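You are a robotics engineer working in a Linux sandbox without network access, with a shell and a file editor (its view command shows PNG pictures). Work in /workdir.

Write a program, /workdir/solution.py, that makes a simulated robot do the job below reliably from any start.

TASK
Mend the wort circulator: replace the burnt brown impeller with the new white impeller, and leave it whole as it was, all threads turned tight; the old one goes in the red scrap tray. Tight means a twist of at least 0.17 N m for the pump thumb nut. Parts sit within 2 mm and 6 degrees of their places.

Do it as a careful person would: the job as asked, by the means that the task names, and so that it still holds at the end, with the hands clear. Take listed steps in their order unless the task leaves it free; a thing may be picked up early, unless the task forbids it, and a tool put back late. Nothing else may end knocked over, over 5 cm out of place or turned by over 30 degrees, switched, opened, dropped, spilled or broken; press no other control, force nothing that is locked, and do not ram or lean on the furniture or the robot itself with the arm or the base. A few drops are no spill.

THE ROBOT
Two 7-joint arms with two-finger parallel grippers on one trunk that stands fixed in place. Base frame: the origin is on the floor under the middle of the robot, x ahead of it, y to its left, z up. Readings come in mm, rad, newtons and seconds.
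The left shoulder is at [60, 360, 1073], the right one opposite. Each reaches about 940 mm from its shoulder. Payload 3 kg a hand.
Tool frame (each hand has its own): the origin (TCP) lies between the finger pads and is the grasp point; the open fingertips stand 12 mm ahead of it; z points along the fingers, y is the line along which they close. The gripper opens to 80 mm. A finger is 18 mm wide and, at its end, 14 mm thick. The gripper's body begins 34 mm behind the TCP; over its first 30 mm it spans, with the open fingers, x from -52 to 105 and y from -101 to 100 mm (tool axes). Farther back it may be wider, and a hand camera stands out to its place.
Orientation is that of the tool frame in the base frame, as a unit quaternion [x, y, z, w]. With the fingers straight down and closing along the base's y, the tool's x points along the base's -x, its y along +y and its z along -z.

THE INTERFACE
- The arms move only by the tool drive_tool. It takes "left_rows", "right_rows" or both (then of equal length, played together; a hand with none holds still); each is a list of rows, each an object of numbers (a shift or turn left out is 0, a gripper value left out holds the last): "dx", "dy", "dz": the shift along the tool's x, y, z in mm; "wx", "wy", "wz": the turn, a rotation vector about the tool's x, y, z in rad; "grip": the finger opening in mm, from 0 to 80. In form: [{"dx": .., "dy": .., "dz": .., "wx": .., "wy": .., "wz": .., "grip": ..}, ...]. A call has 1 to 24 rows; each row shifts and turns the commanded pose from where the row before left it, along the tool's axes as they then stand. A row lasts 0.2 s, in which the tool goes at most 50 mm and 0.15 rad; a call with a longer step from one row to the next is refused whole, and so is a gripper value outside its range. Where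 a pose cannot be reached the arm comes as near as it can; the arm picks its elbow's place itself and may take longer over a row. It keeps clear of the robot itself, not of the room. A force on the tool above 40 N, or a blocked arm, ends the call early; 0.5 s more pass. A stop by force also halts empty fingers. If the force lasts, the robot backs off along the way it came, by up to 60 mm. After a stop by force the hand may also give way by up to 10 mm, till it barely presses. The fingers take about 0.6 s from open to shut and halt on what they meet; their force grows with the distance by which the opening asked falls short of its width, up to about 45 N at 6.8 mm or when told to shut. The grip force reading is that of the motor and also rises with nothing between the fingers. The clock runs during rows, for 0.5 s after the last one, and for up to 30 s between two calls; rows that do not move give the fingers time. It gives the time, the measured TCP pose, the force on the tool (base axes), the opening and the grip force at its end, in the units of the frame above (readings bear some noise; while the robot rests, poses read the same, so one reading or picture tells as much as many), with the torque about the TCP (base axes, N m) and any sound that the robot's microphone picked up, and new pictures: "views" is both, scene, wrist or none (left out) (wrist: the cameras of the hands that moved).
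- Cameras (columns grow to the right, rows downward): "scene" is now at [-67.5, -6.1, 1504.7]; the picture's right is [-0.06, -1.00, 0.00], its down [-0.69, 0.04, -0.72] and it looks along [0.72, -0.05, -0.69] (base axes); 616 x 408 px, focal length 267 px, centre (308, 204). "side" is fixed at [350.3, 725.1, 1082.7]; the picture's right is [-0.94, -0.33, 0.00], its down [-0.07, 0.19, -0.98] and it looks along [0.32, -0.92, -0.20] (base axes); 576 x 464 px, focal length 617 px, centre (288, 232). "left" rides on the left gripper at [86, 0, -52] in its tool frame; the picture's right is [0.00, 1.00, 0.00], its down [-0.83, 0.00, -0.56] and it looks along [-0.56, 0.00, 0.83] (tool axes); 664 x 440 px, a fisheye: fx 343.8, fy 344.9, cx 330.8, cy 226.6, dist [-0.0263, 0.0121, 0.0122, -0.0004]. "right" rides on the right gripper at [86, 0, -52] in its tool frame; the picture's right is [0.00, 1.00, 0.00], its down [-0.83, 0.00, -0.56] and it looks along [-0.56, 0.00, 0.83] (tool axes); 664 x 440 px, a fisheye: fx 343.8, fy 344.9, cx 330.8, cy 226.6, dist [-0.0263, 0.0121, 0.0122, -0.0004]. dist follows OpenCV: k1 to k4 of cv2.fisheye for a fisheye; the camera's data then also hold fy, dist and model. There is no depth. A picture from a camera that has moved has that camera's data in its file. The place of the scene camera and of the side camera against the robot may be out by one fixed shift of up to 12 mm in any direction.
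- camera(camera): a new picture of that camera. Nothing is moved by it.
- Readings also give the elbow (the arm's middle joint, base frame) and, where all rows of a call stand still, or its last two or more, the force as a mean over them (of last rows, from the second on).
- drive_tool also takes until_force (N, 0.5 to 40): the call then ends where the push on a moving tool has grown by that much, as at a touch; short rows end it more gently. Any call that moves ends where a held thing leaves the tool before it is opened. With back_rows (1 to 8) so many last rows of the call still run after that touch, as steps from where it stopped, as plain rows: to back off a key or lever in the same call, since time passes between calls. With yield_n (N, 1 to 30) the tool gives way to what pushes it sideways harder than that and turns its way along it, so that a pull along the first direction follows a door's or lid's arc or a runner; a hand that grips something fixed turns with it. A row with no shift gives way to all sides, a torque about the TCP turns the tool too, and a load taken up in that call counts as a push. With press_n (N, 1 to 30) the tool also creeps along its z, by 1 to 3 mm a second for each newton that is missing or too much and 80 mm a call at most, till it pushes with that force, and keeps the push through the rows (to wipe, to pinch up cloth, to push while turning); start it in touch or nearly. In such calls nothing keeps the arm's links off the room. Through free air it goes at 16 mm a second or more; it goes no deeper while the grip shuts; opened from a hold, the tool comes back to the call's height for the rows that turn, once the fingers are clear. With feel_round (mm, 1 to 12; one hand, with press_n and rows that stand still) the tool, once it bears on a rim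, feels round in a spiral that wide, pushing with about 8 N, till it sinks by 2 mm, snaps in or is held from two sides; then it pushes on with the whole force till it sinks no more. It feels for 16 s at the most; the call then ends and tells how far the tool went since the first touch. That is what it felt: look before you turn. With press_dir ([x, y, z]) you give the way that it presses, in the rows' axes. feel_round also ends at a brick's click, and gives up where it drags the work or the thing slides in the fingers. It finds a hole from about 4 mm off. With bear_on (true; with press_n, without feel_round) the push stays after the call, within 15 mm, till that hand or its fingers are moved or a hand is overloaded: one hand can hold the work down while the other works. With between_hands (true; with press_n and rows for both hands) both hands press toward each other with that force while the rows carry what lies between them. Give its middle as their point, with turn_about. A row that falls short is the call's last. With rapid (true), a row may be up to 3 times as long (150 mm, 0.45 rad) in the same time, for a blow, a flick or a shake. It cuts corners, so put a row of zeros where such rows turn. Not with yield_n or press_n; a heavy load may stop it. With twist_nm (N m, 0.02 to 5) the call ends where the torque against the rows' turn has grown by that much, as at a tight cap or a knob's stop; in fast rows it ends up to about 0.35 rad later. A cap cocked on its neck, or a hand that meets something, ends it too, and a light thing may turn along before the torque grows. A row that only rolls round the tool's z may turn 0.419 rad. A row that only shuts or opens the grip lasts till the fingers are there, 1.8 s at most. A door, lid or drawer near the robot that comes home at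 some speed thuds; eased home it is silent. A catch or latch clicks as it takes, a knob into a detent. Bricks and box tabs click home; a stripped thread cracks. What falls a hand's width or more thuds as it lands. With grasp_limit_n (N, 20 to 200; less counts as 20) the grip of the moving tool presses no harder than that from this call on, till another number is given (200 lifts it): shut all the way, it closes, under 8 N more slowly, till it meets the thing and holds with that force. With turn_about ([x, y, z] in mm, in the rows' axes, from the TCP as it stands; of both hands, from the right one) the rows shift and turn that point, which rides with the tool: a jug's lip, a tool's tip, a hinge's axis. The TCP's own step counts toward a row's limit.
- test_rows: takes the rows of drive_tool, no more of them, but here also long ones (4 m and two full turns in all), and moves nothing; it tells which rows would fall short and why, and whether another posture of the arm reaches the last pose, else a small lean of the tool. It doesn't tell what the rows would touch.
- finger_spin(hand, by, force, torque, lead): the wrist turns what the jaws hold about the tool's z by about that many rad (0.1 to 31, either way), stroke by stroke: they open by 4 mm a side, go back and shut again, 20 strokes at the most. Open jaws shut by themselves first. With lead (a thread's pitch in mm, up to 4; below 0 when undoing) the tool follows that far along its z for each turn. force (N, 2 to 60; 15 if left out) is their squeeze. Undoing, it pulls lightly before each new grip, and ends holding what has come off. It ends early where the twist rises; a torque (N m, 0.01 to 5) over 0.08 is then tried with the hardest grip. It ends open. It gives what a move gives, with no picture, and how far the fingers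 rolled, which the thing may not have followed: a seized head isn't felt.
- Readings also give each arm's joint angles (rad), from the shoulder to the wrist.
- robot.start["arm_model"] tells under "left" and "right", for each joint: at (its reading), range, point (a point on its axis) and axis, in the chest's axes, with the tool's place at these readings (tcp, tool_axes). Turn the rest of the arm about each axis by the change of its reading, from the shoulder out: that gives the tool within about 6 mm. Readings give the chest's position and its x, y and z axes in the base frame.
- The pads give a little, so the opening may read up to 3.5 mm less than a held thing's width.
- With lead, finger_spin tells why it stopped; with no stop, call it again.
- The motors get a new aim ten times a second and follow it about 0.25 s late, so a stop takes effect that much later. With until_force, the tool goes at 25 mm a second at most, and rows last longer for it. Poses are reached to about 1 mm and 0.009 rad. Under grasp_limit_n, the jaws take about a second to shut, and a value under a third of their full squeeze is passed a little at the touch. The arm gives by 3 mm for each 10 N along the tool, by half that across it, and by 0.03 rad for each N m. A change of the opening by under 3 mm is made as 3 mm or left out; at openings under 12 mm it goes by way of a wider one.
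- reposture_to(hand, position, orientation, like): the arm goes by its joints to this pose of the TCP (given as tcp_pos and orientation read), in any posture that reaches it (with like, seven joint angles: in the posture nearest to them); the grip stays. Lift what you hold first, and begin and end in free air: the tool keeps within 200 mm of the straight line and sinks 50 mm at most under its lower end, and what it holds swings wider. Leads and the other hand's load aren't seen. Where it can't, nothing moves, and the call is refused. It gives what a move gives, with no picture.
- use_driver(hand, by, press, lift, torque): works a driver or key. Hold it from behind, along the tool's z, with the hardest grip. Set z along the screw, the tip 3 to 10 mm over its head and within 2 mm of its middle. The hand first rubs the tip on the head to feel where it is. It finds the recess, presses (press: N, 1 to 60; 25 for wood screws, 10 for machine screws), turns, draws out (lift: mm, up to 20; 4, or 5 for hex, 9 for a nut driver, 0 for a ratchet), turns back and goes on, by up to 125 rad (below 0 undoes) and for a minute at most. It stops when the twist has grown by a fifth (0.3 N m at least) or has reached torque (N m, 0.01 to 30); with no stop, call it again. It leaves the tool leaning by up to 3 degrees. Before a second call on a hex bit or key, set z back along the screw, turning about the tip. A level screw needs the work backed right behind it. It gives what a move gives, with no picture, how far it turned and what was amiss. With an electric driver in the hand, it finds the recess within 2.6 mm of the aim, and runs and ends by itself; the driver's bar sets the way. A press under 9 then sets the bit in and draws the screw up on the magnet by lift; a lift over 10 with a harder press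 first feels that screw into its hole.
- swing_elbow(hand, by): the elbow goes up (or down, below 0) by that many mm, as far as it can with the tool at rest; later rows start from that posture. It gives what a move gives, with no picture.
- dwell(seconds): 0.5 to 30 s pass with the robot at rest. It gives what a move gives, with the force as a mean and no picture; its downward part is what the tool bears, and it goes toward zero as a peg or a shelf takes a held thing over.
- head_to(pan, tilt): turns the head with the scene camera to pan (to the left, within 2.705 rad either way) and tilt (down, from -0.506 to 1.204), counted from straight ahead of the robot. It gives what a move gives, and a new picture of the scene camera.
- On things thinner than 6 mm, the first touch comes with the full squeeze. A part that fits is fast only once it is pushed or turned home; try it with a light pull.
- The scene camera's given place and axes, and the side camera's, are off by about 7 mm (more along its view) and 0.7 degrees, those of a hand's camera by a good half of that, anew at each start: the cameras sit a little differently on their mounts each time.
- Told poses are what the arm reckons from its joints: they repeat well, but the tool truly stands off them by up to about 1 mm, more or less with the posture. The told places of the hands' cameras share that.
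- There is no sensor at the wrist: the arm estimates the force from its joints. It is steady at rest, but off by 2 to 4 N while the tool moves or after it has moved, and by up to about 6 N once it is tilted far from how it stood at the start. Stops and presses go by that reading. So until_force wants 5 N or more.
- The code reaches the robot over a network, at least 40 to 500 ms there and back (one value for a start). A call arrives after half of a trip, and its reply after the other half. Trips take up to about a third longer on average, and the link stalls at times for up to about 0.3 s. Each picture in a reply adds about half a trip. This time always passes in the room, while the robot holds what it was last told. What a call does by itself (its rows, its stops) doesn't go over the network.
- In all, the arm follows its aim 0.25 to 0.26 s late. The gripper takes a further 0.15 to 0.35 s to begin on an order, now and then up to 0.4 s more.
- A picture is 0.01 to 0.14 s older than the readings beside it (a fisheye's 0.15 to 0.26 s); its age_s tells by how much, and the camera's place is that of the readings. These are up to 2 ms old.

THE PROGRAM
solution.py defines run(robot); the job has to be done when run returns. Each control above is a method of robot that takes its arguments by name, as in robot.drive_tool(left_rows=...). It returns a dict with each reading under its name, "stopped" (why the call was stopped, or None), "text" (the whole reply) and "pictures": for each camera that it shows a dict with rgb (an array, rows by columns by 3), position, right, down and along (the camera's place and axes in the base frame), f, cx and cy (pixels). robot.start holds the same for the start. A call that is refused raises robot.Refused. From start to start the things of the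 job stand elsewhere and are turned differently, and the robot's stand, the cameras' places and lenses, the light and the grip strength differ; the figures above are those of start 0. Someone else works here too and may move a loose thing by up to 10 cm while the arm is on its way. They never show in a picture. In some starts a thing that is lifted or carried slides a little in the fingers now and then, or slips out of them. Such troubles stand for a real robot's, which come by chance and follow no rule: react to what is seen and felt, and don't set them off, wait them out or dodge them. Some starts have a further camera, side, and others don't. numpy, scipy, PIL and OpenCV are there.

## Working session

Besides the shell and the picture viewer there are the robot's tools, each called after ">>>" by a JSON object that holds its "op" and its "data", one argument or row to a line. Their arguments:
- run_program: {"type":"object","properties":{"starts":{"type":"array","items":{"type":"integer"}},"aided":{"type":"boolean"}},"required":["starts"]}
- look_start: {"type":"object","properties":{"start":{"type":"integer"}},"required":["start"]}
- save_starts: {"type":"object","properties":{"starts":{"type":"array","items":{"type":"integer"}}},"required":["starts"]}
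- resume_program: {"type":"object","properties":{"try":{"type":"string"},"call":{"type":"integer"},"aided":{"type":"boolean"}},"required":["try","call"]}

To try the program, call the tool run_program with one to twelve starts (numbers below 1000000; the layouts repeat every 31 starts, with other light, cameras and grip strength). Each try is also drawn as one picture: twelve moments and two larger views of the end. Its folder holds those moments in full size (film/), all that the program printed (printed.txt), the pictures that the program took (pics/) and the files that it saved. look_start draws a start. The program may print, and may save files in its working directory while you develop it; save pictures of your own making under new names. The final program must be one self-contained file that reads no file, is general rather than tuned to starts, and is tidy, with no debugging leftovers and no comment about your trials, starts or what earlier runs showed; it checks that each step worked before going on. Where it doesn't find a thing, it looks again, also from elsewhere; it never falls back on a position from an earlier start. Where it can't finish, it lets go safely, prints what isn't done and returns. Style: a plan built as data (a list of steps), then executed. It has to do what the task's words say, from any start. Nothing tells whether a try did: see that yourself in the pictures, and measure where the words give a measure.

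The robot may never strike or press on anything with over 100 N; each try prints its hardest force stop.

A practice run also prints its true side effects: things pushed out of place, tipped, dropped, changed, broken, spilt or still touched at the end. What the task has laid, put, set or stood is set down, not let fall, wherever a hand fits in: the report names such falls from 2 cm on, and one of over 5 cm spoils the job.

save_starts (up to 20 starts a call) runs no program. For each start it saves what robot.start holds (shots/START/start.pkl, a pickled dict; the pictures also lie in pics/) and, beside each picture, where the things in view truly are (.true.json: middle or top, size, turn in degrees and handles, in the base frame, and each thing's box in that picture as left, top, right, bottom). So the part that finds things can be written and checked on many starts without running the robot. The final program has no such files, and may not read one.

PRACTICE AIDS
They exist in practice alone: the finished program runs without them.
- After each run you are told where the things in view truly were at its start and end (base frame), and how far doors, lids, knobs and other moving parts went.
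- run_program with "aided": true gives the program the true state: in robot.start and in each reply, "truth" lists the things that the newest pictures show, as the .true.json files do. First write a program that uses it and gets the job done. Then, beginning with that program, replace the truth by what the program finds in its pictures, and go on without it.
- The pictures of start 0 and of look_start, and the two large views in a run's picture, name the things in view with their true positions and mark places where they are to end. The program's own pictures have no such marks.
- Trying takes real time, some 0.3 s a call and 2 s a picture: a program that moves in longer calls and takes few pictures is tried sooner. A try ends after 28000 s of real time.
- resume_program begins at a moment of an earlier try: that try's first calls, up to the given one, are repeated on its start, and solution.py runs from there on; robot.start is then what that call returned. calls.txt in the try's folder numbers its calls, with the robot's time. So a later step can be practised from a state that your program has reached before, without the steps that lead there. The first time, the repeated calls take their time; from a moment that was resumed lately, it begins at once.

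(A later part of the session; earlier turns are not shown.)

```bash
cd /workdir && cat src/60_job.py
```

```text
# ---------------------------------------------------------------- the work

# Where the hand goes to look: x, y, z in the pump's axes, then yaw, lean and roll in degrees.
OVERVIEWS = [(-130, -220, 300), (-130, 40, 300)]
OTHER_OVERVIEWS = [(-90, 230, 250), (-90, 0, 230), (-90, -300, 230)]
CLOSE_LOOKS = [(-50, 0, 215), (-20, 0, 170, 0, -20), (-20, 0, 175, -25), (-20, 10, 175, -55, 0, 12),
               (-20, -10, 175, 55, 0, -12), (-25, -10, 175, 110)]

ATTEMPTS = 8
STROKE = 0.8
STROKE_OPENING = 32.0
STROKE_HEIGHT = 18.5
STROKES_PER_MM = 2 * math.pi / STROKE
TIGHT = 0.25


def strokes(way, count):
    """Rows that turn a thumb nut: shut, turn, open, turn back. A way of 1 tightens, -1 undoes."""
    forth, back = ([{'wz': sign * way * STROKE / 3}] * 3 for sign in (1, -1))
    return [{'grip': 0.0}, *forth, {'grip': STROKE_OPENING}, *back] * count


class Job:
    """The steps of the work. One arm works at a time, while the other rests clear of the table."""

    def __init__(self, robot):
        readings = dict(robot.start)
        self.arms = [Arm(robot, readings, side) for side in ('right', 'left')]
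        self.scene = Scene()
        self.first_views = [arm.view(readings['pictures'][arm.side]) for arm in self.arms]

    # Getting about and looking

    def travel(self, target):
        self.arm.bend_elbow()
        self.arm.move(*self.scene.route(self.arm, target))

    def park(self):
        self.travel(self.arm.rest)

    def arm_choices(self):
        return [(arm, 60 * (arm is not self.arm) + 30 * (not arm.calibrated)) for arm in self.arms]

    def work_with(self, arm):
        if arm is not self.arm:
            self.park()
            self.arm = arm
        if not arm.calibrated:
            self.calibrate([], pump_known=True)

    def look_from(self, x, y, z, yaw=0, lean=0, roll=0):
        """Takes a picture from a pose given in the pump's axes, or from as near to it as the arm reaches."""
        angles = np.radians([-self.arm.outward * yaw, lean, -self.arm.outward * roll])
        self.travel(self.arm.within_reach(self.scene.pump @ shift(x, y, z) @ pointing_down(*angles)))
        return self.arm.look()

    def look_at(self, thing, back, side, height):
        x, y, _ = moved(inverse(self.scene.pump), thing.place())
        return self.look_from(min(x - back, -20), y + side, height)

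    def calibrate(self, views, pump_known):
        """Learns where the camera sits on the hand, and with it where the pump is, from pictures all round."""
        arm, scene = self.arm, self.scene
        shape = WHOLE_PUMP if scene.over_pump(scene.things['head'].pose) else PUMP
        for pose in CLOSE_LOOKS:
            views.append(self.look_from(*pose))
            if not pump_known and pose is CLOSE_LOOKS[0]:
                share, pump = pump_in(views[-1])
                scene.set_pump(pump if share > SURE else scene.pump)
            arm.mount, pump = bundle(views, shape, arm.mount, scene.pump, 0.02 if pump_known else 8)
            if not pump_known:
                scene.set_pump(pump)
        for view in views:
            view.camera = view.tool @ arm.mount
        if np.median([view.agreement(shape, scene.pump)[0] for view in views]) < SURE:
            raise Mishap(f'the pictures of the {arm.side} hand do not agree on where the pump is')
        arm.calibrated = True

    def find(self, thing):
        """Looks for the thing where it was, then round about, then all over the table."""
        scene = self.scene
        if thing.pose is not None:
            near, first = thing.place(), self.arm.look()
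            if scene.confirm(thing, [first]):
                return scene.review(first, thing, self.arm.load)
            views = [self.look_at(thing, 50, 0, 185)]
            if scene.confirm(thing, views):
                return
            views += [self.look_at(thing, 90, 50, 220), first]
            if scene.seek(thing, views, near, 150) or (not thing.dropped and scene.confirm(thing, views, FAINT)):
                return
        for places in (OVERVIEWS, OTHER_OVERVIEWS):
            if scene.seek(thing, [self.look_from(*place) for place in places], scene.pump[:3, 3], 480):
                return
        raise Trouble(f'the {thing.name} is nowhere to be seen')

    # Handling things

    def stages(self, thing, goal):
        """The goal, then places on the table at which to right the thing or leave it for the other arm."""
        now = thing.nearest_lie()
        lies = [lie for lie in thing.lies if lie[0] < now[0] - 40] + [now]
        direct = [] if goal.tight_fit and tilt_of(thing.pose) > 0.5 else [goal]
        return direct + [OnTable(self.scene, thing, self.arms, goal.point, lie) for lie in lies]

    def take(self, thing, goal):
        """Goes to the thing and takes hold of it, unless it turns out to lie otherwise than was thought."""
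        plans = (plan_pick(self.scene, self.arm_choices(), thing, stage) for stage in self.stages(thing, goal))
        arm, stance, grip, width, opening = next(filter(None, plans), (None,) * 5)
        if arm is None:
            self.find(thing)
            raise Mishap(f'no hand can get at the {thing.name}')
        self.work_with(arm)
        thing.pose = stance
        arm.open_to(opening)
        self.travel(backed(stance @ grip, HOVER))
        self.find(thing)
        if gap(stance, thing.pose) < 6 and np.linalg.norm(rotation_between(stance, thing.pose)) < 0.2:
            self.reach_for(thing.pose @ grip, thing)
            arm.grasp(thing, grip, width)

    def reach_for(self, tool, thing):
        self.travel(backed(tool, HOVER))
        self.arm.steady_at(backed(tool, HOVER))
        if self.arm.feel_toward(backed(self.arm.aim, -HOVER), 5):
            self.arm.move(backed(tool, HOVER))
            raise Mishap(f'the fingers met something on their way to the {thing.name}')
        self.arm.steady_at(tool)

    def carry(self, thing, stages):
        """Brings the held thing over the first of these goals that the hand can serve. Gives it and the pose."""
        arm, scene, opening = self.arm, self.scene, self.arm.width + FINGER_ROOM
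        clear = (scene.pump @ thing.seat)[2, 3] + thing.entry + 8 - thing.pose[2, 3]
        if arm.feel_upward(max(clear, 4) if scene.over_pump(thing.pose) else 8, 4, force=30):
            arm.let_go()
            raise Mishap(f'the {thing.name} does not come away')
        for _ in range(4):
            options = ((stage, best_pose(scene, arm, thing, inverse(arm.hold), opening, *stage.offers())[1])
                       for stage in stages)
            goal, pose = next((option for option in options if option[1] is not None), (None, None))
            if goal is None:
                raise Mishap(f'there is no place within reach for the {thing.name}')
            self.travel(raised(pose @ inverse(arm.hold), goal.lead))
            for landmark in goal.landmarks:
                self.find(landmark)
            self.travel(raised(pose @ inverse(arm.hold), goal.lead))
            view = arm.look()
            scene.fit_load(arm, view)
            scene.review(view, thing)
            grip = inverse(arm.hold)
            if goal.met(pose) and arm.strain(pose @ grip) + scene.crowding(thing, pose, grip, opening) < math.inf:
                return goal, scene.pump_as_seen(view) @ inverse(scene.pump) @ pose if goal.tight_fit else pose
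        raise Mishap(f'the place for the {thing.name} does not stay clear')

    def set_down(self, thing, goal, pose):
        arm = self.arm
        above = raised(pose @ inverse(arm.hold), goal.lead)
        arm.move(above)
        arm.steady_at(above)

        def short():
            return thing.pose[2, 3] - pose[2, 3] > goal.slack + 1.5

        arm.feel_upward(-goal.lead - 7, 2.5)
        if short() and goal.tight_fit:
            arm.drive([{}, {}], press_n=10, feel_round=4, press_dir=[float(part) for part in -arm.aim[2, :3]])
        if short():
            raise Mishap(f'the {thing.name} does not go down into its place')
        arm.let_go()
        thing.pose = raised(pose, np.clip(thing.pose[2, 3] - pose[2, 3], 0, goal.slack) if goal.tight_fit else 0)
        thing.dropped = thing.off_balance(thing.nearest_lie()) > 5
        arm.move(backed(arm.aim, HOVER))

    def go_to_nut(self, nut, way):
        """Puts the open fingers round the nut, where they pass the head, and gives the strokes' first pose."""
        over_stud = self.scene.pump @ nut.seat @ shift(0, math.copysign(0.6, nut.seat[1, 3]), STROKE_HEIGHT)
        ends = [(arm, extra, np.array([over_stud @ pointing_down(yaw + sign * way * STROKE / 2) for sign in (1, -1)]))
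                for arm, extra in self.arm_choices() for yaw in (math.pi / 2, -math.pi / 2)]
        arm, _, (start, _) = min(ends, key=lambda option: option[1] + option[0].strain(option[2]).max())
        self.work_with(arm)
        arm.open_to(STROKE_OPENING)
        self.travel(raised(start, HOVER))
        start = self.scene.pump_as_seen(arm.look()) @ inverse(self.scene.pump) @ start
        self.reach_for(start, nut)
        return start

    def turn_nut(self, start, way, count, **options):
        """Makes strokes, and tells whether they were stopped. The hand ends open at their first pose."""
        stopped = self.arm.drive(strokes(way, count), **options)
        if stopped:
            self.arm.open_to(STROKE_OPENING)
            self.arm.move(start)
            self.arm.steady_at(start)
        return bool(stopped)

    # The steps of the plan

    def find_pump(self):
        def views():
            yield from self.first_views
            for arm, yaw, lean in itertools.product(self.arms, (0, -0.7, 0.7), (0, -0.4)):
                arm.move(shift(*arm.rest[:3, 3]) @ pointing_down(yaw, lean))
                yield arm.look()

        pump = next((pose for share, pose in map(pump_in, views()) if share > SURE), None)
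        if pump is None:
            raise Trouble('the pump is nowhere to be seen')
        self.scene.set_pump(pump)
        self.arms[1].move(self.arms[1].rest)

    def survey(self):
        scene = self.scene
        self.arm.open_to(80)
        overviews = [self.look_from(*place) for place in OVERVIEWS]
        views = []
        self.calibrate(views, pump_known=False)
        for view in overviews:
            view.camera = view.tool @ self.arm.mount
        views = overviews + views
        for thing in (scene.things['tray'], scene.things['new impeller']):
            scene.table = Table(scene.pump, views, scene.solids())
            if not scene.seek(thing, views[:3], scene.pump[:3, 3], 480):
                self.find(thing)
        scene.table = Table(scene.pump, views, scene.solids())

    def unscrew(self, name):
        """Turns the nut until a light pull lifts it, and keeps hold of it."""
        nut = self.scene.things[name]
        if nut.dropped:
            self.find(nut)
            if not self.scene.near_seat(nut, nut.pose):
                return
        start, (_, grip, width) = self.go_to_nut(nut, -1), grips(nut)[0]
        self.turn_nut(start, -1, round(THREAD_LENGTH * STROKES_PER_MM))
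        for _ in range(20):
            self.turn_nut(start, -1, 3)
            self.arm.move(raised(start, THREAD_LENGTH + grip[2, 3] - STROKE_HEIGHT))
            nut.pose = self.arm.aim @ inverse(grip)
            self.arm.grasp(nut, grip, width)
            if not self.arm.feel_upward(6, 1, force=8):
                return
            self.arm.open_to(STROKE_OPENING)
            self.arm.move(start)
        raise Trouble(f'the {name} does not come off its thread')

    def bring(self, name, kind):
        """Moves the thing until it is seen to be at its goal."""
        thing = self.scene.things[name]
        goal = kind(self.scene, thing, self.arms)
        for _ in range(3 * ATTEMPTS):
            if self.arm.load:
                self.set_down(thing, *self.carry(thing, self.stages(thing, goal)))
                continue
            if thing.dropped or goal.met(thing.pose):
                self.find(thing)
            if goal.met(thing.pose):
                return
            self.take(thing, goal)
        raise Trouble(f'the {name} does not stay in its place')

    def tighten(self, name):
        """Turns the nut until its twist stops the hand six times running, with strokes in which the fingers slip."""
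        nut = self.scene.things[name]
        start = self.go_to_nut(nut, 1)
        stops = 0
        for _ in range(60):
            stops = stops + 1 if self.turn_nut(start, 1, 1 if stops else 3, twist_nm=TIGHT) else 0
            if stops in (3, 6):
                self.turn_nut(start, 1, 6)
            if stops == 6:
                break
        self.arm.move(raised(start, HOVER))
        view = self.look_at(nut, 30, 0, 165)
        height = self.scene.height_on_seat(nut, view)
        if stops < 6 or height > 1:
            self.bring(name, OnPump)
            raise Mishap(f'the {name} is not yet tight on the head')

    def check_pump(self):
        view = self.look_from(-30, 0, 175)
        for name in ('head', 'right nut', 'left nut'):
            if self.scene.height_on_seat(self.scene.things[name], view) > 1.5:
                raise Trouble(f'the {name} does not sit in its place')

    # Running them

    def do(self, step):
        for attempts_left in reversed(range(ATTEMPTS)):
            try:
                return step.action(self, *step.arguments)
            except Mishap as mishap:
                print(f'{step.title}: {mishap}')
                if not attempts_left:
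                    raise

    def give_up(self):
        """Sets down what is held and takes the hand away, as far as that can be done."""
        arm, thing = self.arm, self.arm.load
        if thing:
                self.set_down(thing, *self.carry(thing, self.stages(thing, OnTable(self.scene, thing, self.arms))))
            if arm.load:
                arm.feel_upward(-self.scene.height(thing.shape, thing.pose) - 5, 3)
            arm.open_to(min(80, arm.reading('opening') + FINGER_ROOM))
            if self.scene.pump is not None:
                self.park()


def step(title, action, *arguments):
    return types.SimpleNamespace(title=title, action=action, arguments=arguments)


PLAN = [
    step('find the pump', Job.find_pump),
    step('look over the table', Job.survey),
    step('unscrew the right nut', Job.unscrew, 'right nut'),
    step('set the right nut aside', Job.bring, 'right nut', OnTable),
    step('unscrew the left nut', Job.unscrew, 'left nut'),
    step('set the left nut aside', Job.bring, 'left nut', OnTable),
    step('set the head aside', Job.bring, 'head', OnTable),
    step('put the old impeller in the tray', Job.bring, 'old impeller', InTray),
    step('fit the new impeller', Job.bring, 'new impeller', OnPump),
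    step('put the head back', Job.bring, 'head', OnPump),
    step('put the right nut on its stud', Job.bring, 'right nut', OnPump),
    step('put the left nut on its stud', Job.bring, 'left nut', OnPump),
    step('tighten the right nut', Job.tighten, 'right nut'),
    step('tighten the left nut', Job.tighten, 'left nut'),
    step('see that the pump is whole', Job.check_pump),
    step('see that the old impeller is in the tray', Job.bring, 'old impeller', InTray),
    step('take the hands away', Job.park),
]


def run(robot):
    job = Job(robot)
    for number, current in enumerate(PLAN):
        try:
            job.do(current)
        except Exception as trouble:
            job.give_up()
            print(f'Stopped: {trouble}. Not done:', '; '.join(left.title for left in PLAN[number:]))
            return
    print('Done: the new impeller is in, the pump is whole and tight, and the old impeller is in the tray.')
```

```bash
cd /workdir && cat src/40_arm.py; cat runs/030_start105/printed.txt; tail -30 runs/030_start105/calls.txt | cut -c1-250
```

```text
# ---------------------------------------------------------------- the arms

ROW_KEYS = 'dx', 'dy', 'dz', 'wx', 'wy', 'wz'
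ROWS_PER_CALL = 24
TOUCH = 7.0
FINGER_ROOM = 16.0
HOVER = 50.0
MOST_LEAN = 1.3
STRAIGHT_ELBOW = 0.45


def pointing_down(yaw, lean=0.0, roll=0.0):
    """The turn of a tool with its fingers down. A positive lean raises its camera."""
    return turn(z=yaw) @ turn(y=math.pi + lean) @ turn(x=roll)


def raised(pose, by):
    return shift(z=by) @ pose


def backed(tool, by):
    return tool @ shift(z=-by)


def lean_cost(lean):
    return 60 * lean + 200 * np.maximum(lean - 0.9, 0)


def rows_along(poses):
    return [dict(zip(ROW_KEYS, map(float, (*(inverse(a) @ b)[:3, 3], *rotation_between(a, b)))))
            for a, b in zip(poses, poses[1:])]


class Arm:
    """One arm with its hand camera. aim is the pose last commanded, load the thing in its fingers."""

    def __init__(self, robot, readings, side):
        self.robot, self.readings, self.side = robot, readings, side
        self.outward = 1 if side == 'left' else -1
        self.shoulder = np.array(readings['chest position']) + (60, 360 * self.outward, 0)
        self.rest = shift(*self.shoulder + (320, 40 * self.outward, 57)) @ pointing_down(0)
        self.aim = self.pose()
        picture = readings['pictures'][side]
        camera = shift(*picture['position'])
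        camera[:3, :3] = np.column_stack([picture['right'], picture['down'], picture['along']])
        self.mount = inverse(self.aim) @ camera
        self.calibrated = False
        self.load, self.hold, self.width = None, None, 0.0

    def reading(self, name):
        return self.readings[f'{self.side}_{name}']

    def pose(self):
        pose = shift(*self.reading('tcp_pos'))
        pose[:3, :3] = Rotation.from_quat(self.reading('orientation')).as_matrix()
        return pose

    def view(self, picture):
        return View(picture, self.pose(), self.reading('opening'), self.mount)

    def look(self):
        self.drive([{}])
        return self.view(self.robot.camera(camera=self.side)['pictures'][self.side])

    def azimuth(self, poses):
        return np.arctan2(poses[..., 1, 3] - self.shoulder[1], poses[..., 0, 3] - self.shoulder[0])

    def wrist_turn(self, poses):
        """How far the tool is turned from facing away from the shoulder."""
        return wrapped(np.arctan2(-poses[..., 0, 1], poses[..., 1, 1]) - self.azimuth(poses))

    def spare_reach(self, poses):
        """How much farther the arm could stretch with the tool at these poses."""
        fingers = poses[..., :3, 2]
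        wrist = poses[..., :3, 3] - 207 * fingers - self.shoulder
        along = (wrist * fingers).sum(-1)
        return 719 - np.hypot(np.linalg.norm(wrist - along[..., None] * fingers, axis=-1) - 88, along)

    def strain(self, poses):
        """A cost for how awkward these tool poses are, endless where they or the way up are out of reach."""
        spare = np.minimum(self.spare_reach(poses), self.spare_reach(raised(poses, 70)))
        twist, lean = np.abs(self.wrist_turn(poses)), np.arccos(np.clip(-poses[..., 2, 2], -1, 1))
        cost = 2 * np.maximum(15 - spare, 0) + 8 * twist + 40 * np.maximum(twist - 1.5, 0) + lean_cost(lean)
        return np.where((spare > 3) & (twist < 2.1) & (lean < MOST_LEAN), cost, np.inf)

    def can_reach(self, pose):
        if self.spare_reach(pose) > 15 and abs(self.wrist_turn(pose)) < 1.6 and pose[2, 2] < -0.98:
            return True
        rows = rows_along(self.way(self.aim, pose, 120, 0.4))
        return 'every row is in reach' in self.robot.test_rows(**{f'{self.side}_rows': rows})['text']

    def within_reach(self, pose):
        """The pose, drawn toward the shoulder as far as need be."""
        azimuth = self.azimuth(pose)
        while self.spare_reach(pose) < 10:
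            pose = shift(-10 * math.cos(azimuth), -10 * math.sin(azimuth)) @ pose
        return pose

    def way(self, start, end, step, angle=0.13):
        """Poses along a straight line, on which the wrist turns the way that its joint allows."""
        ends = []
        for pose in (start, end):
            yaw = self.azimuth(pose) + self.wrist_turn(pose)
            ends.append(np.array([*pose[:3, 3], yaw, *rotation_between(pointing_down(yaw), pose)]))
        change = ends[1] - ends[0]
        count = math.ceil(max(1, gap(start, end) / step, (abs(change[3]) + np.linalg.norm(change[4:])) / angle))
        return [shift(*at[:3]) @ pointing_down(at[3]) @ turn(*at[4:]) for at in np.linspace(*ends, count + 1)]

    def drive(self, rows, **options):
        """Plays the rows and tells why they were stopped, if they were. A lost load is a Mishap."""
        for first in range(0, len(rows), ROWS_PER_CALL):
            part = rows[first:first + ROWS_PER_CALL]
            reply = self.robot.drive_tool(**{f'{self.side}_rows': part}, **options)
            self.readings.update(reply)
            for row in part:
                self.aim = self.aim @ nudge([row.get(key, 0.0) for key in ROW_KEYS])
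            if reply['stopped'] or 'press_n' in options or gap(self.aim, self.pose()) > 2:
                self.aim = self.pose()
            if self.load:
                self.follow_load()
            if reply['stopped']:
                return reply['stopped']
        return None

    def follow_load(self):
        thing = self.load
        thing.pose = self.pose() @ self.hold
        if self.reading('opening') < self.width - 5:
            thing.dropped = True
            self.let_go()
            self.move(raised(self.aim, 30))
            raise Mishap(f'the {thing.name} slipped out of the fingers')

    def move(self, *targets):
        """Goes through free air, gently if it holds something."""
        poses, pace = [self.aim], (10, 0.09) if self.load else (40, 0.13)
        for target in targets:
            if gap(poses[-1], target) > 0.05 or np.linalg.norm(rotation_between(poses[-1], target)) > 0.001:
                poses += self.way(poses[-1], target, *pace)[1:]
        stopped = self.drive(rows_along(poses))
        if stopped:
            raise Mishap(f'the {self.side} arm was stopped: {stopped}')

    def bend_elbow(self):
        """Brings back an elbow that has gone past straight, which rows cannot do."""
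        if self.reading('joint angles')[3] < STRAIGHT_ELBOW:
            self.move(raised(self.aim, 40))
            like = list(self.reading('joint angles'))
            like[1], like[3] = like[1] - 0.4, STRAIGHT_ELBOW + 0.4
            with contextlib.suppress(self.robot.Refused):
                self.readings.update(self.robot.reposture_to(hand=self.side, position=self.reading('tcp_pos'),
                                                             orientation=self.reading('orientation'), like=like))
            self.aim = self.pose()

    def feel_toward(self, target, step, force=TOUCH):
        """Goes straight to the target unless it meets something, and tells whether it did."""
        return bool(self.drive(rows_along(self.way(self.aim, target, step)), until_force=force))

    def feel_upward(self, by, step, force=TOUCH):
        return self.feel_toward(raised(self.aim, by), step, force)

    def steady_at(self, target):
        """Works off what is left to the target. A small bob carries each correction past the dead band."""
        for _ in range(3):
            pose = self.pose()
            error = np.array([*(target - pose)[:3, 3], *target[:3, :3] @ rotation_between(pose, target)])
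            if np.linalg.norm(error * (1, 1, 0.4, 60, 60, 60)) < 1:
                return
            aim = about(self.aim[:3, 3], nudge(0.7 * error)) @ self.aim
            self.move(raised(aim, 2.5), aim)
        if gap(self.pose(), target) > 4:
            raise Mishap(f'the {self.side} arm falls short of where it is to go')

    def open_to(self, opening):
        self.load = None
        if abs(self.reading('opening') - opening) > 2:
            self.drive([{'grip': float(opening)}])

    def let_go(self):
        self.open_to(self.width + FINGER_ROOM)

    def grasp(self, thing, grip, width):
        """Shuts the fingers on the thing, which centres it between them."""
        before = self.reading('opening')
        self.drive([{'grip': 0.0}, {}])
        opening = self.reading('opening')
        if not -4 < opening - width < 2.5:
            self.open_to(before)
            self.move(backed(self.aim, HOVER))
            raise Mishap(f'the fingers shut to {opening:.0f} mm instead of on the {thing.name}')
        hold = inverse(self.pose()) @ thing.pose
        self.hold = shift(y=-(hold @ grip)[1, 3]) @ hold
        self.load, self.width, thing.dropped = thing, width, False
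set the right nut aside: there is no place within reach for the right nut
set the right nut aside: there is no place within reach for the right nut
set the right nut aside: there is no place within reach for the right nut
set the right nut aside: there is no place within reach for the right nut
set the right nut aside: there is no place within reach for the right nut
set the right nut aside: there is no place within reach for the right nut
set the right nut aside: there is no place within reach for the right nut
set the right nut aside: there is no place within reach for the right nut
Stopped: there is no place within reach for the right nut. Not done: set the right nut aside; unscrew the left nut; set the left nut aside; set the head aside; put the old impeller in the tray; fit the new impeller; put the head back; put the right nut on its stud; put the left nut on its stud; tighten the right nut; tighten the left nut; see that the pump is whole; see that the old impeller is in the tray; take the hands away
38 124.7 s drive_tool
39 133.0 s drive_tool
40 140.8 s drive_tool
41 148.7 s drive_tool
42 156.9 s drive_tool
43 165.6 s drive_tool
44 173.8 s drive_tool
45 181.9 s drive_tool
46 189.9 s drive_tool
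47 195.6 s drive_tool
48 204.2 s drive_tool
49 204.9 s drive_tool
50 206.1 s drive_tool
51 207.8 s drive_tool
52 209.4 s drive_tool
53 212.8 s drive_tool
54 213.6 s drive_tool
55 213.6 s camera
56 215.2 s drive_tool
57 216.4 s drive_tool
58 217.6 s drive_tool
59 218.8 s drive_tool
60 220.0 s drive_tool
61 221.2 s drive_tool
62 222.4 s drive_tool
63 223.6 s drive_tool
64 229.2 s drive_tool
65 234.1 s drive_tool
66 235.2 s drive_tool
67 239.0 s drive_tool
```

```bash
cd /workdir; ls runs/030_start105 runs/030_start105/pics; cat src/20_things.py; cat dev/hooks.py; cat dev/stop.py; cat build.sh
```

```text
runs/030_start105:
calls.txt
film
film.png
pics
printed.txt
solution.py

runs/030_start105/pics:
000_left.json
000_left.png
000_right.json
000_right.png
000_scene.json
000_scene.png
000_side.json
000_side.png
004_right.json
004_right.png
008_right.json
008_right.png
012_right.json
012_right.png
015_right.json
015_right.png
019_right.json
019_right.png
022_right.json
022_right.png
026_right.json
026_right.png
030_right.json
030_right.png
035_right.json
035_right.png
077_right.json
077_right.png


# ---------------------------------------------------------------- the things
# Each has its origin in the middle of its foot. The pump's outlet points along -x.

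STUD_Y = 52.0
DECK = 66.0
NUT_SEAT = 72.0
THREAD_LENGTH = 6.0
TRAY_FLOOR = 4.0


def pump_pieces():
    return [Slab((-50, 50), (-55, 55), (0, 3.5), 'outline'),
            Slab((-12, 12), (-77, 77), (0, 3), 'outline'),
            Rod(40.7, 0, 34.2, 'top'),
            Rod(35.5, 34.2, DECK, 'foot sides'),
            Slab((-12.4, 12.4), (-64.8, 64.8), (56.7, DECK - 0.5), 'outline'),
            ring(30.2, DECK + 0.4), ring(32.8, DECK + 0.4),
            *(Rod(3, DECK - 1, 91, 'sides', shift(y=y)) for y in (-STUD_Y, STUD_Y))]


def head_pieces(place=np.eye(4)):
    outlet = place @ shift(z=10.6) @ turn(y=-math.pi / 2)
    return [Rod(36, 0, 18.8, place=place),
            Slab((-13, 13), (-64.8, 64.8), (0.4, 5.8), place=place),
            *(ring(3.8, z, place @ shift(y=y)) for y in (-STUD_Y, STUD_Y) for z in (0, 5.8)), ring(29.5, 0, place),
            Rod(15.5, 0, 24, '', place),
            Rod(13.5, 18.8, 52, 'top sides', place), ring(9.7, 52, place),
            Rod(7, 30, 63.8, 'top sides', outlet), ring(4, 63.8, outlet)]


def nut_pieces(place=np.eye(4)):
    return [Rod(11.6, 5, 16, place=place), Rod(8, 0, 5.5, 'foot', place), ring(3.2, 16, place), ring(3.2, 0, place)]


@functools.lru_cache(None)
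def hand_shape(opening, whole=False):
    """The gripper in the tool's axes: what hides things from its camera, or the whole of it."""
    tip = 12 if whole else 10
    pieces = [Slab((-32, 32), (-101, 101), (-46, -34), '')]
    for side in (turn(), turn(z=math.pi)):
        pad = side @ shift(y=opening / 2)
        pieces += [Slab((-9, 9), (0, 14), (-9, tip), '', pad),
                   Slab((-10, 10), (-9, 1), (-38, 0), '', pad @ shift(y=14, z=-1) @ turn(x=0.62))]
    if whole:
        pieces += [Slab((-52, -32), (-45, 45), (-55, -44), ''), Slab((32, 85), (-22, 22), (-49, -38), ''),
                   Slab((85, 106), (-22, 22), (-96, -52), ''), Rod(75, -230, -100, ''),
                   Slab((-32, 32), (-101, 101), (-100, -99), '')]
    return Shape(*pieces)


HAND_CORNERS = np.array([(9, 0, 12), (-9, 0, 12), (85, 0, -38), (106, 0, -52), (-32, 0, -34), (-52, 0, -44)])
PUMP = Shape(*pump_pieces())
HEAD = Shape(*head_pieces())
NUT = Shape(*nut_pieces())
WHOLE_PUMP = Shape(*pump_pieces(), *head_pieces(shift(z=DECK)),
                   *nut_pieces(shift(0, STUD_Y, NUT_SEAT)), *nut_pieces(shift(0, -STUD_Y, NUT_SEAT)))
IMPELLER = Shape(Rod(16, 0, 31.5, 'foot sides'), Rod(26.8, 31.5, 33.5), Rod(25.5, 33.5, 40.6, '', stops='hand'),
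                 Rod(8, 33.5, 56, 'top sides'), ring(3.5, 56))
TRAY = Shape(Slab((-54, 54), (-64, 64), (0, 29), 'outline', stops=''),
             Slab((-52, 52), (-62, 62), (0, TRAY_FLOOR), ''),
             *(Slab((-53, 53), (side * 60, side * 64), (0, 29), '') for side in (-1, 1)),
             *(Slab((side * 50, side * 54), (-63, 63), (0, 29), '') for side in (-1, 1)))

# Bounds on green over red and on blue over red, with the picture's own cast taken out.
TINTS = {'yellow': ((0.65, 1.1), (0.0, 0.58)), 'brown': ((0.5, 0.95), (0.3, 0.84)),
         'red': ((0.0, 0.55), (0.0, 0.55)), 'plain': ((0.87, 1.35), (0.8, 1.4))}


UPRIGHT = 0, 0


class Thing:
    """A loose thing, and where it is believed to be.

    middle: height of its middle on its axis. lies: the ways in which it can lie, each a tilt and the
    side that is then down, in degrees. sways: how many degrees off balance it may be let go.
    holds: groups of places where the fingers can take it, the best first. period: the turn about its
    axis after which it looks the same, or 0 if it is round. seat: its pose on the pump.
    entry: how far above its seat it first meets the pump.
    """

    def __init__(self, name, shape, tint, middle, lies=(), sways=(), holds=(), period=0.0, seat=None, entry=0.0):
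        self.name, self.shape, self.tint, self.middle = name, shape, tint, np.array([0, 0, middle], float)
        self.lies, self.sways, self.holds = (UPRIGHT, *lies), sways, holds
        self.period, self.seat, self.entry = period, seat, entry
        self.core = self.middle + 0.7 * (shape.points[::len(shape.points) // 20] - self.middle)
        self.pose, self.dropped = None, False

    def place(self):
        return moved(self.pose, self.middle)

    def off_balance(self, lie):
        """By how many degrees it is from lying so."""
        if self.period:
            return math.degrees(math.acos(np.clip(lying(*lie)[2, :3] @ self.pose[2, :3], -1, 1)))
        return abs(math.degrees(tilt_of(self.pose)) - lie[0])

    def nearest_lie(self):
        return min(self.lies, key=self.off_balance)

    def resting(self, turned):
        """Its pose when it is turned so and rests on the plane z = 0, with its middle over the origin."""
        pose = turned @ shift(*-self.middle)
        return shift(z=-moved(pose, self.shape.points)[:, 2].min()) @ pose

    def rests(self, lie):
        """Its poses when it lies so on that plane, in steps of turn."""
        period = 2 * math.pi if lie[0] % 180 else self.period
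        step = 7 / self.shape.high[:2].max()
        return [turn(z=yaw) @ self.resting(lying(*lie)) for yaw in np.arange(0, period or step, step)]

    def askew(self):
        """Its poses when it is propped on something, with its middle at the origin.

        A round thing may point any way. Another is taken to have tipped from where it was last known.
        """
        step = max(7 / self.shape.high[:2].max(), 0.2)
        tilts = spaced(0, 0.8 if self.period else math.pi, step)
        tips = [turn(tilt * math.cos(side), tilt * math.sin(side)) for tilt in tilts
                for side in spaced(0, 2 * math.pi, step / (math.sin(tilt) + 1e-6))[1:]]
        yaws = yaw_of(self.pose) + step * np.arange(-3, 4) if self.period else [0]
        return [tip @ turn(z=yaw) @ shift(*-self.middle) for tip in tips for yaw in yaws]


def lying(tilt, side):
    return turn(y=math.radians(tilt)) @ turn(z=-math.radians(side))


def across(width, spots, spins=(0,)):
    """Holds across a thing. A hold is a pose whose y axis joins the pads, and the width there."""
    return [(shift(*spot) @ turn(z=math.radians(spin)), width) for spot in spots for spin in spins]


def end_to_end(length):
    return [(shift(z=length / 2) @ turn(x=sign * math.pi / 2), length) for sign in (1, -1)]


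def thumb_nut(name, y):
    return Thing(name, NUT, 'yellow', 10.5, [(54, 0), (90, 0), (180, 0)], (10, 20),
                 [across(23.2, [(0, 0, 10.5)]), across(23.2, [(0, 0, 7.5)]) + end_to_end(16)],
                 seat=shift(0, y, NUT_SEAT), entry=19)


def impeller(name, tint):
    return Thing(name, IMPELLER, tint, 32, [(72, 0), (139, 0), (180, 0)], (7, 14),
                 [across(16, [(0, 0, 52)]), across(32, [(0, 0, 14)]), end_to_end(56)], seat=shift(z=36), entry=33)


def pump_head():
    holds = [across(27, [(0, 0, 37.5)], range(0, 360, 15)), across(14, [(-54, 0, 10.6)], (0, 180)),
             across(26, [(0, -55, 3), (0, 55, 3)], (90, -90))]
    return Thing('head', HEAD, 'plain', 5, [(124, 26), (124, -26), (133, 133), (133, -133), (180, 0)], (15, 30, 45),
                 holds, 2 * math.pi, seat=shift(z=DECK), entry=25)


def all_things():
    things = [thumb_nut('right nut', -STUD_Y), thumb_nut('left nut', STUD_Y), pump_head(),
              impeller('old impeller', 'brown'), impeller('new impeller', 'plain'),
              Thing('tray', TRAY, 'red', 2, period=math.pi)]
    return {thing.name: thing for thing in things}


# ======== DEV HOOKS ========
import pickle, time, traceback, builtins
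np.set_printoptions(precision=1, suppress=True, linewidth=200)
_log = open('log.txt', 'w')
_G = types.SimpleNamespace(job=None, n=0, truth=[], clock=0)
def log(*a):
    builtins.print('%6.1f' % _G.clock, *a, file=_log); _log.flush()
def print(*a):
    builtins.print('%.0f' % _G.clock, *[str(x)[:160] for x in a]); log('PRINT', *a)
def rel(T):
    P = _G.job.scene.pump if _G.job and _G.job.scene.pump is not None else np.eye(4)
    return inverse(P) @ T
def ftool(T):
    T = rel(T); y = math.atan2(-T[0, 1], T[1, 1]); r = np.degrees(rotation_between(pointing_down(y), T))
    return '%s y%.0f l%.0f r%.1f' % (T[:3, 3], math.degrees(y), r[1], r[0])
def fthing(T):
    if T is None: return 'None'
    T = rel(T)
    return '%s yaw%.1f tilt%.1f' % (T[:3, 3], math.degrees(yaw_of(T)), math.degrees(tilt_of(T)))
_KEY = {'right nut': ('nut', 8, 0), 'left nut': ('nut', 8, 0), 'head': ('steel pump head', 26, -14), 'old impeller': ('burnt', 28, 0), 'new impeller': ('white', 28, 0), 'tray': ('tray', 15, 0)}
def versus(thing):
    key, z, x = _KEY[thing.name]
    ts = [t for t in _G.truth if key in t['name'] and 'centre' in t and 'goal' not in t['name']]
    if not ts or thing.pose is None: return ''
    c = moved(thing.pose, (x, 0, z))
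    t = min(ts, key=lambda t: np.linalg.norm(c - t['centre']))
    return '| err %s true yaw %s tilt %s' % (c - t['centre'], t['yaw'], t['tilt'])
class Proxy:
    def __init__(s, r): s._r = r; s.start = r.start; s.Refused = r.Refused; s.calls = 0
    def __getattr__(s, name):
        def call(**k):
            r = getattr(s._r, name)(**k); s.calls += 1
            _G.clock = r.get('clock', _G.clock)
            if name == 'camera': _G.truth = r.get('truth') or []
            if name == 'drive_tool':
                h = 'left' if 'left_rows' in k else 'right'; rows = k[h + '_rows']
                if rows == [{}]: return r
                T = shift(*r[h + '_tcp_pos']); T[:3, :3] = Rotation.from_quat(r[h + '_orientation']).as_matrix()
                heard = [l[:110] for l in r['text'].split('\n') if 'heard' in l or 'out of reach' in l]
                if any('crack' in l for l in heard): print('CRACK')
                log('   #%d' % s.calls, h[0], len(rows), {a: b for a, b in k.items() if 'rows' not in a and a != 'press_dir'} or '', ftool(T), 'F', np.array(r[h + '_contact_force']), 'Tz', r[h + '_ft_torque'][2], 'o', r[h + '_opening'], r[h + '_finger_force'], 'STOP ' + r['stopped'][:200 if 'limit' in r['stopped'] else 90] if r['stopped'] else '', *heard)
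            elif name == 'reposture_to': log('   REPOSTURE heard', r['stopped'], r[k['hand'] + '_joint angles'])
            elif name == 'test_rows' and 'every row is in reach' not in r['text']: log('   test_rows', r['text'][:150].replace('\n', ' '))
            return r
        return call
def wrap(owner, name, before=None, after=None):
    old = getattr(owner, name) if owner else globals()[name]
    def new(*a, **k):
        if before: before(*a, **k)
        t0 = time.process_time(); r = old(*a, **k); _G.dt = time.process_time() - t0
        if after: after(r, *a, **k)
        return r
    if owner: setattr(owner, name, new)
    else: globals()[name] = new
def _save(view, arm, picture):
    sc = _G.job.scene if _G.job else None
    pic = {k: v for k, v in picture.items() if k != 'rgb'}
    pic['png'] = cv2.imencode('.png', np.asarray(picture['rgb'], np.uint8))[1]
    pickle.dump(dict(pic=pic, tool=view.tool, opening=arm.reading('opening'), mount=arm.mount, side=arm.side, truth=_G.truth, clock=_G.clock,
                     pump=sc and sc.pump, poses=sc and {n: t.pose for n, t in sc.things.items()}, load=arm.load and arm.load.name, hold=arm.hold), open('v%03d.pkl' % _G.n, 'wb'))
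    log(' view v%03d' % _G.n, arm.side, ftool(view.tool)); _G.n += 1
wrap(Arm, 'view', after=_save)
wrap(Job, '__init__', after=lambda r, job, robot: setattr(_G, 'job', job))
wrap(Job, 'do', before=lambda job, st: log('=== ', st.title))
def _cal(r, job, *a, **k):
    log('calibrated', job.arm.side, job.scene.pump[:3, 3], '%.2f' % math.degrees(yaw_of(job.scene.pump)), job.arm.mount[:3, 3])
wrap(Job, 'calibrate', after=_cal)
wrap(Job, 'do', after=lambda r, job, st: 'look over' in st.title and pickle.dump(job.scene.table.__dict__, open('table.pkl', 'wb')))
_best = []
wrap(None, 'settle_on', after=lambda r, *a, **k: _best.append(r[0]))
def _found(tag):
    def f(r, scene, thing, *a, **k):
        log(' ', tag, thing.name, r, np.round(100 * np.array(sorted(_best)[::-1][:3] if tag == 'seek' else _best[:2] + sorted(_best[2:])[::-1][:2])).astype(int), fthing(thing.pose), versus(thing), '%.1fs' % _G.dt)
    return f
wrap(Scene, 'confirm', before=lambda *a, **k: _best.clear(), after=_found('confirm'))
wrap(Scene, 'seek', before=lambda *a, **k: _best.clear(), after=_found('seek'))
wrap(Scene, 'height_on_seat', after=lambda r, sc, thing, v: log('  height', thing.name, '%.2f' % r, versus(thing)))
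wrap(Scene, 'pump_as_seen', after=lambda r, sc, v: log('  pump as seen', fthing(r)))
wrap(Scene, 'fit_load', before=lambda sc, arm, v: setattr(_G, 'hold', arm.hold),
     after=lambda r, sc, arm, v: log('  load', arm.load.name, 'moved', (arm.hold - _G.hold)[:3, 3], np.degrees(rotation_between(_G.hold, arm.hold)), 'agree %.2f' % v.agreement(arm.load.shape, arm.load.pose, sc.solids(arm.load))[0], versus(arm.load)))
wrap(None, 'plan_pick', after=lambda r, sc, arms, thing, goal: log(' plan', thing.name, type(goal).__name__, getattr(goal, 'lie', ''), r and (r[0].side, ftool(r[1] @ r[2]), 'grip', r[2][:3, 3]), '%.1fs' % _G.dt))
wrap(Job, 'carry', after=lambda r, job, thing, st: log(' carry', thing.name, type(r[0]).__name__, fthing(r[1])))
_run = run
def run(robot):
    try: _run(Proxy(robot))
    except Exception:
        log(traceback.format_exc()); builtins.print(traceback.format_exc()[-900:])
wrap(Job, 'give_up', before=lambda job: log(traceback.format_exc()))

del PLAN[2:]
PLAN.append(step('one more look', lambda job: job.arm.look()))
#!/bin/bash
# ./build.sh            final program
# ./build.sh dev [x.py] with logging hooks (and an extra dev file)
cd /workdir
if [ "$1" = dev ]; then shift; cat src/*.py dev/hooks.py "$@" > solution.py; else cat src/*.py > solution.py; fi
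python3 -m py_compile solution.py && wc -l solution.py
```

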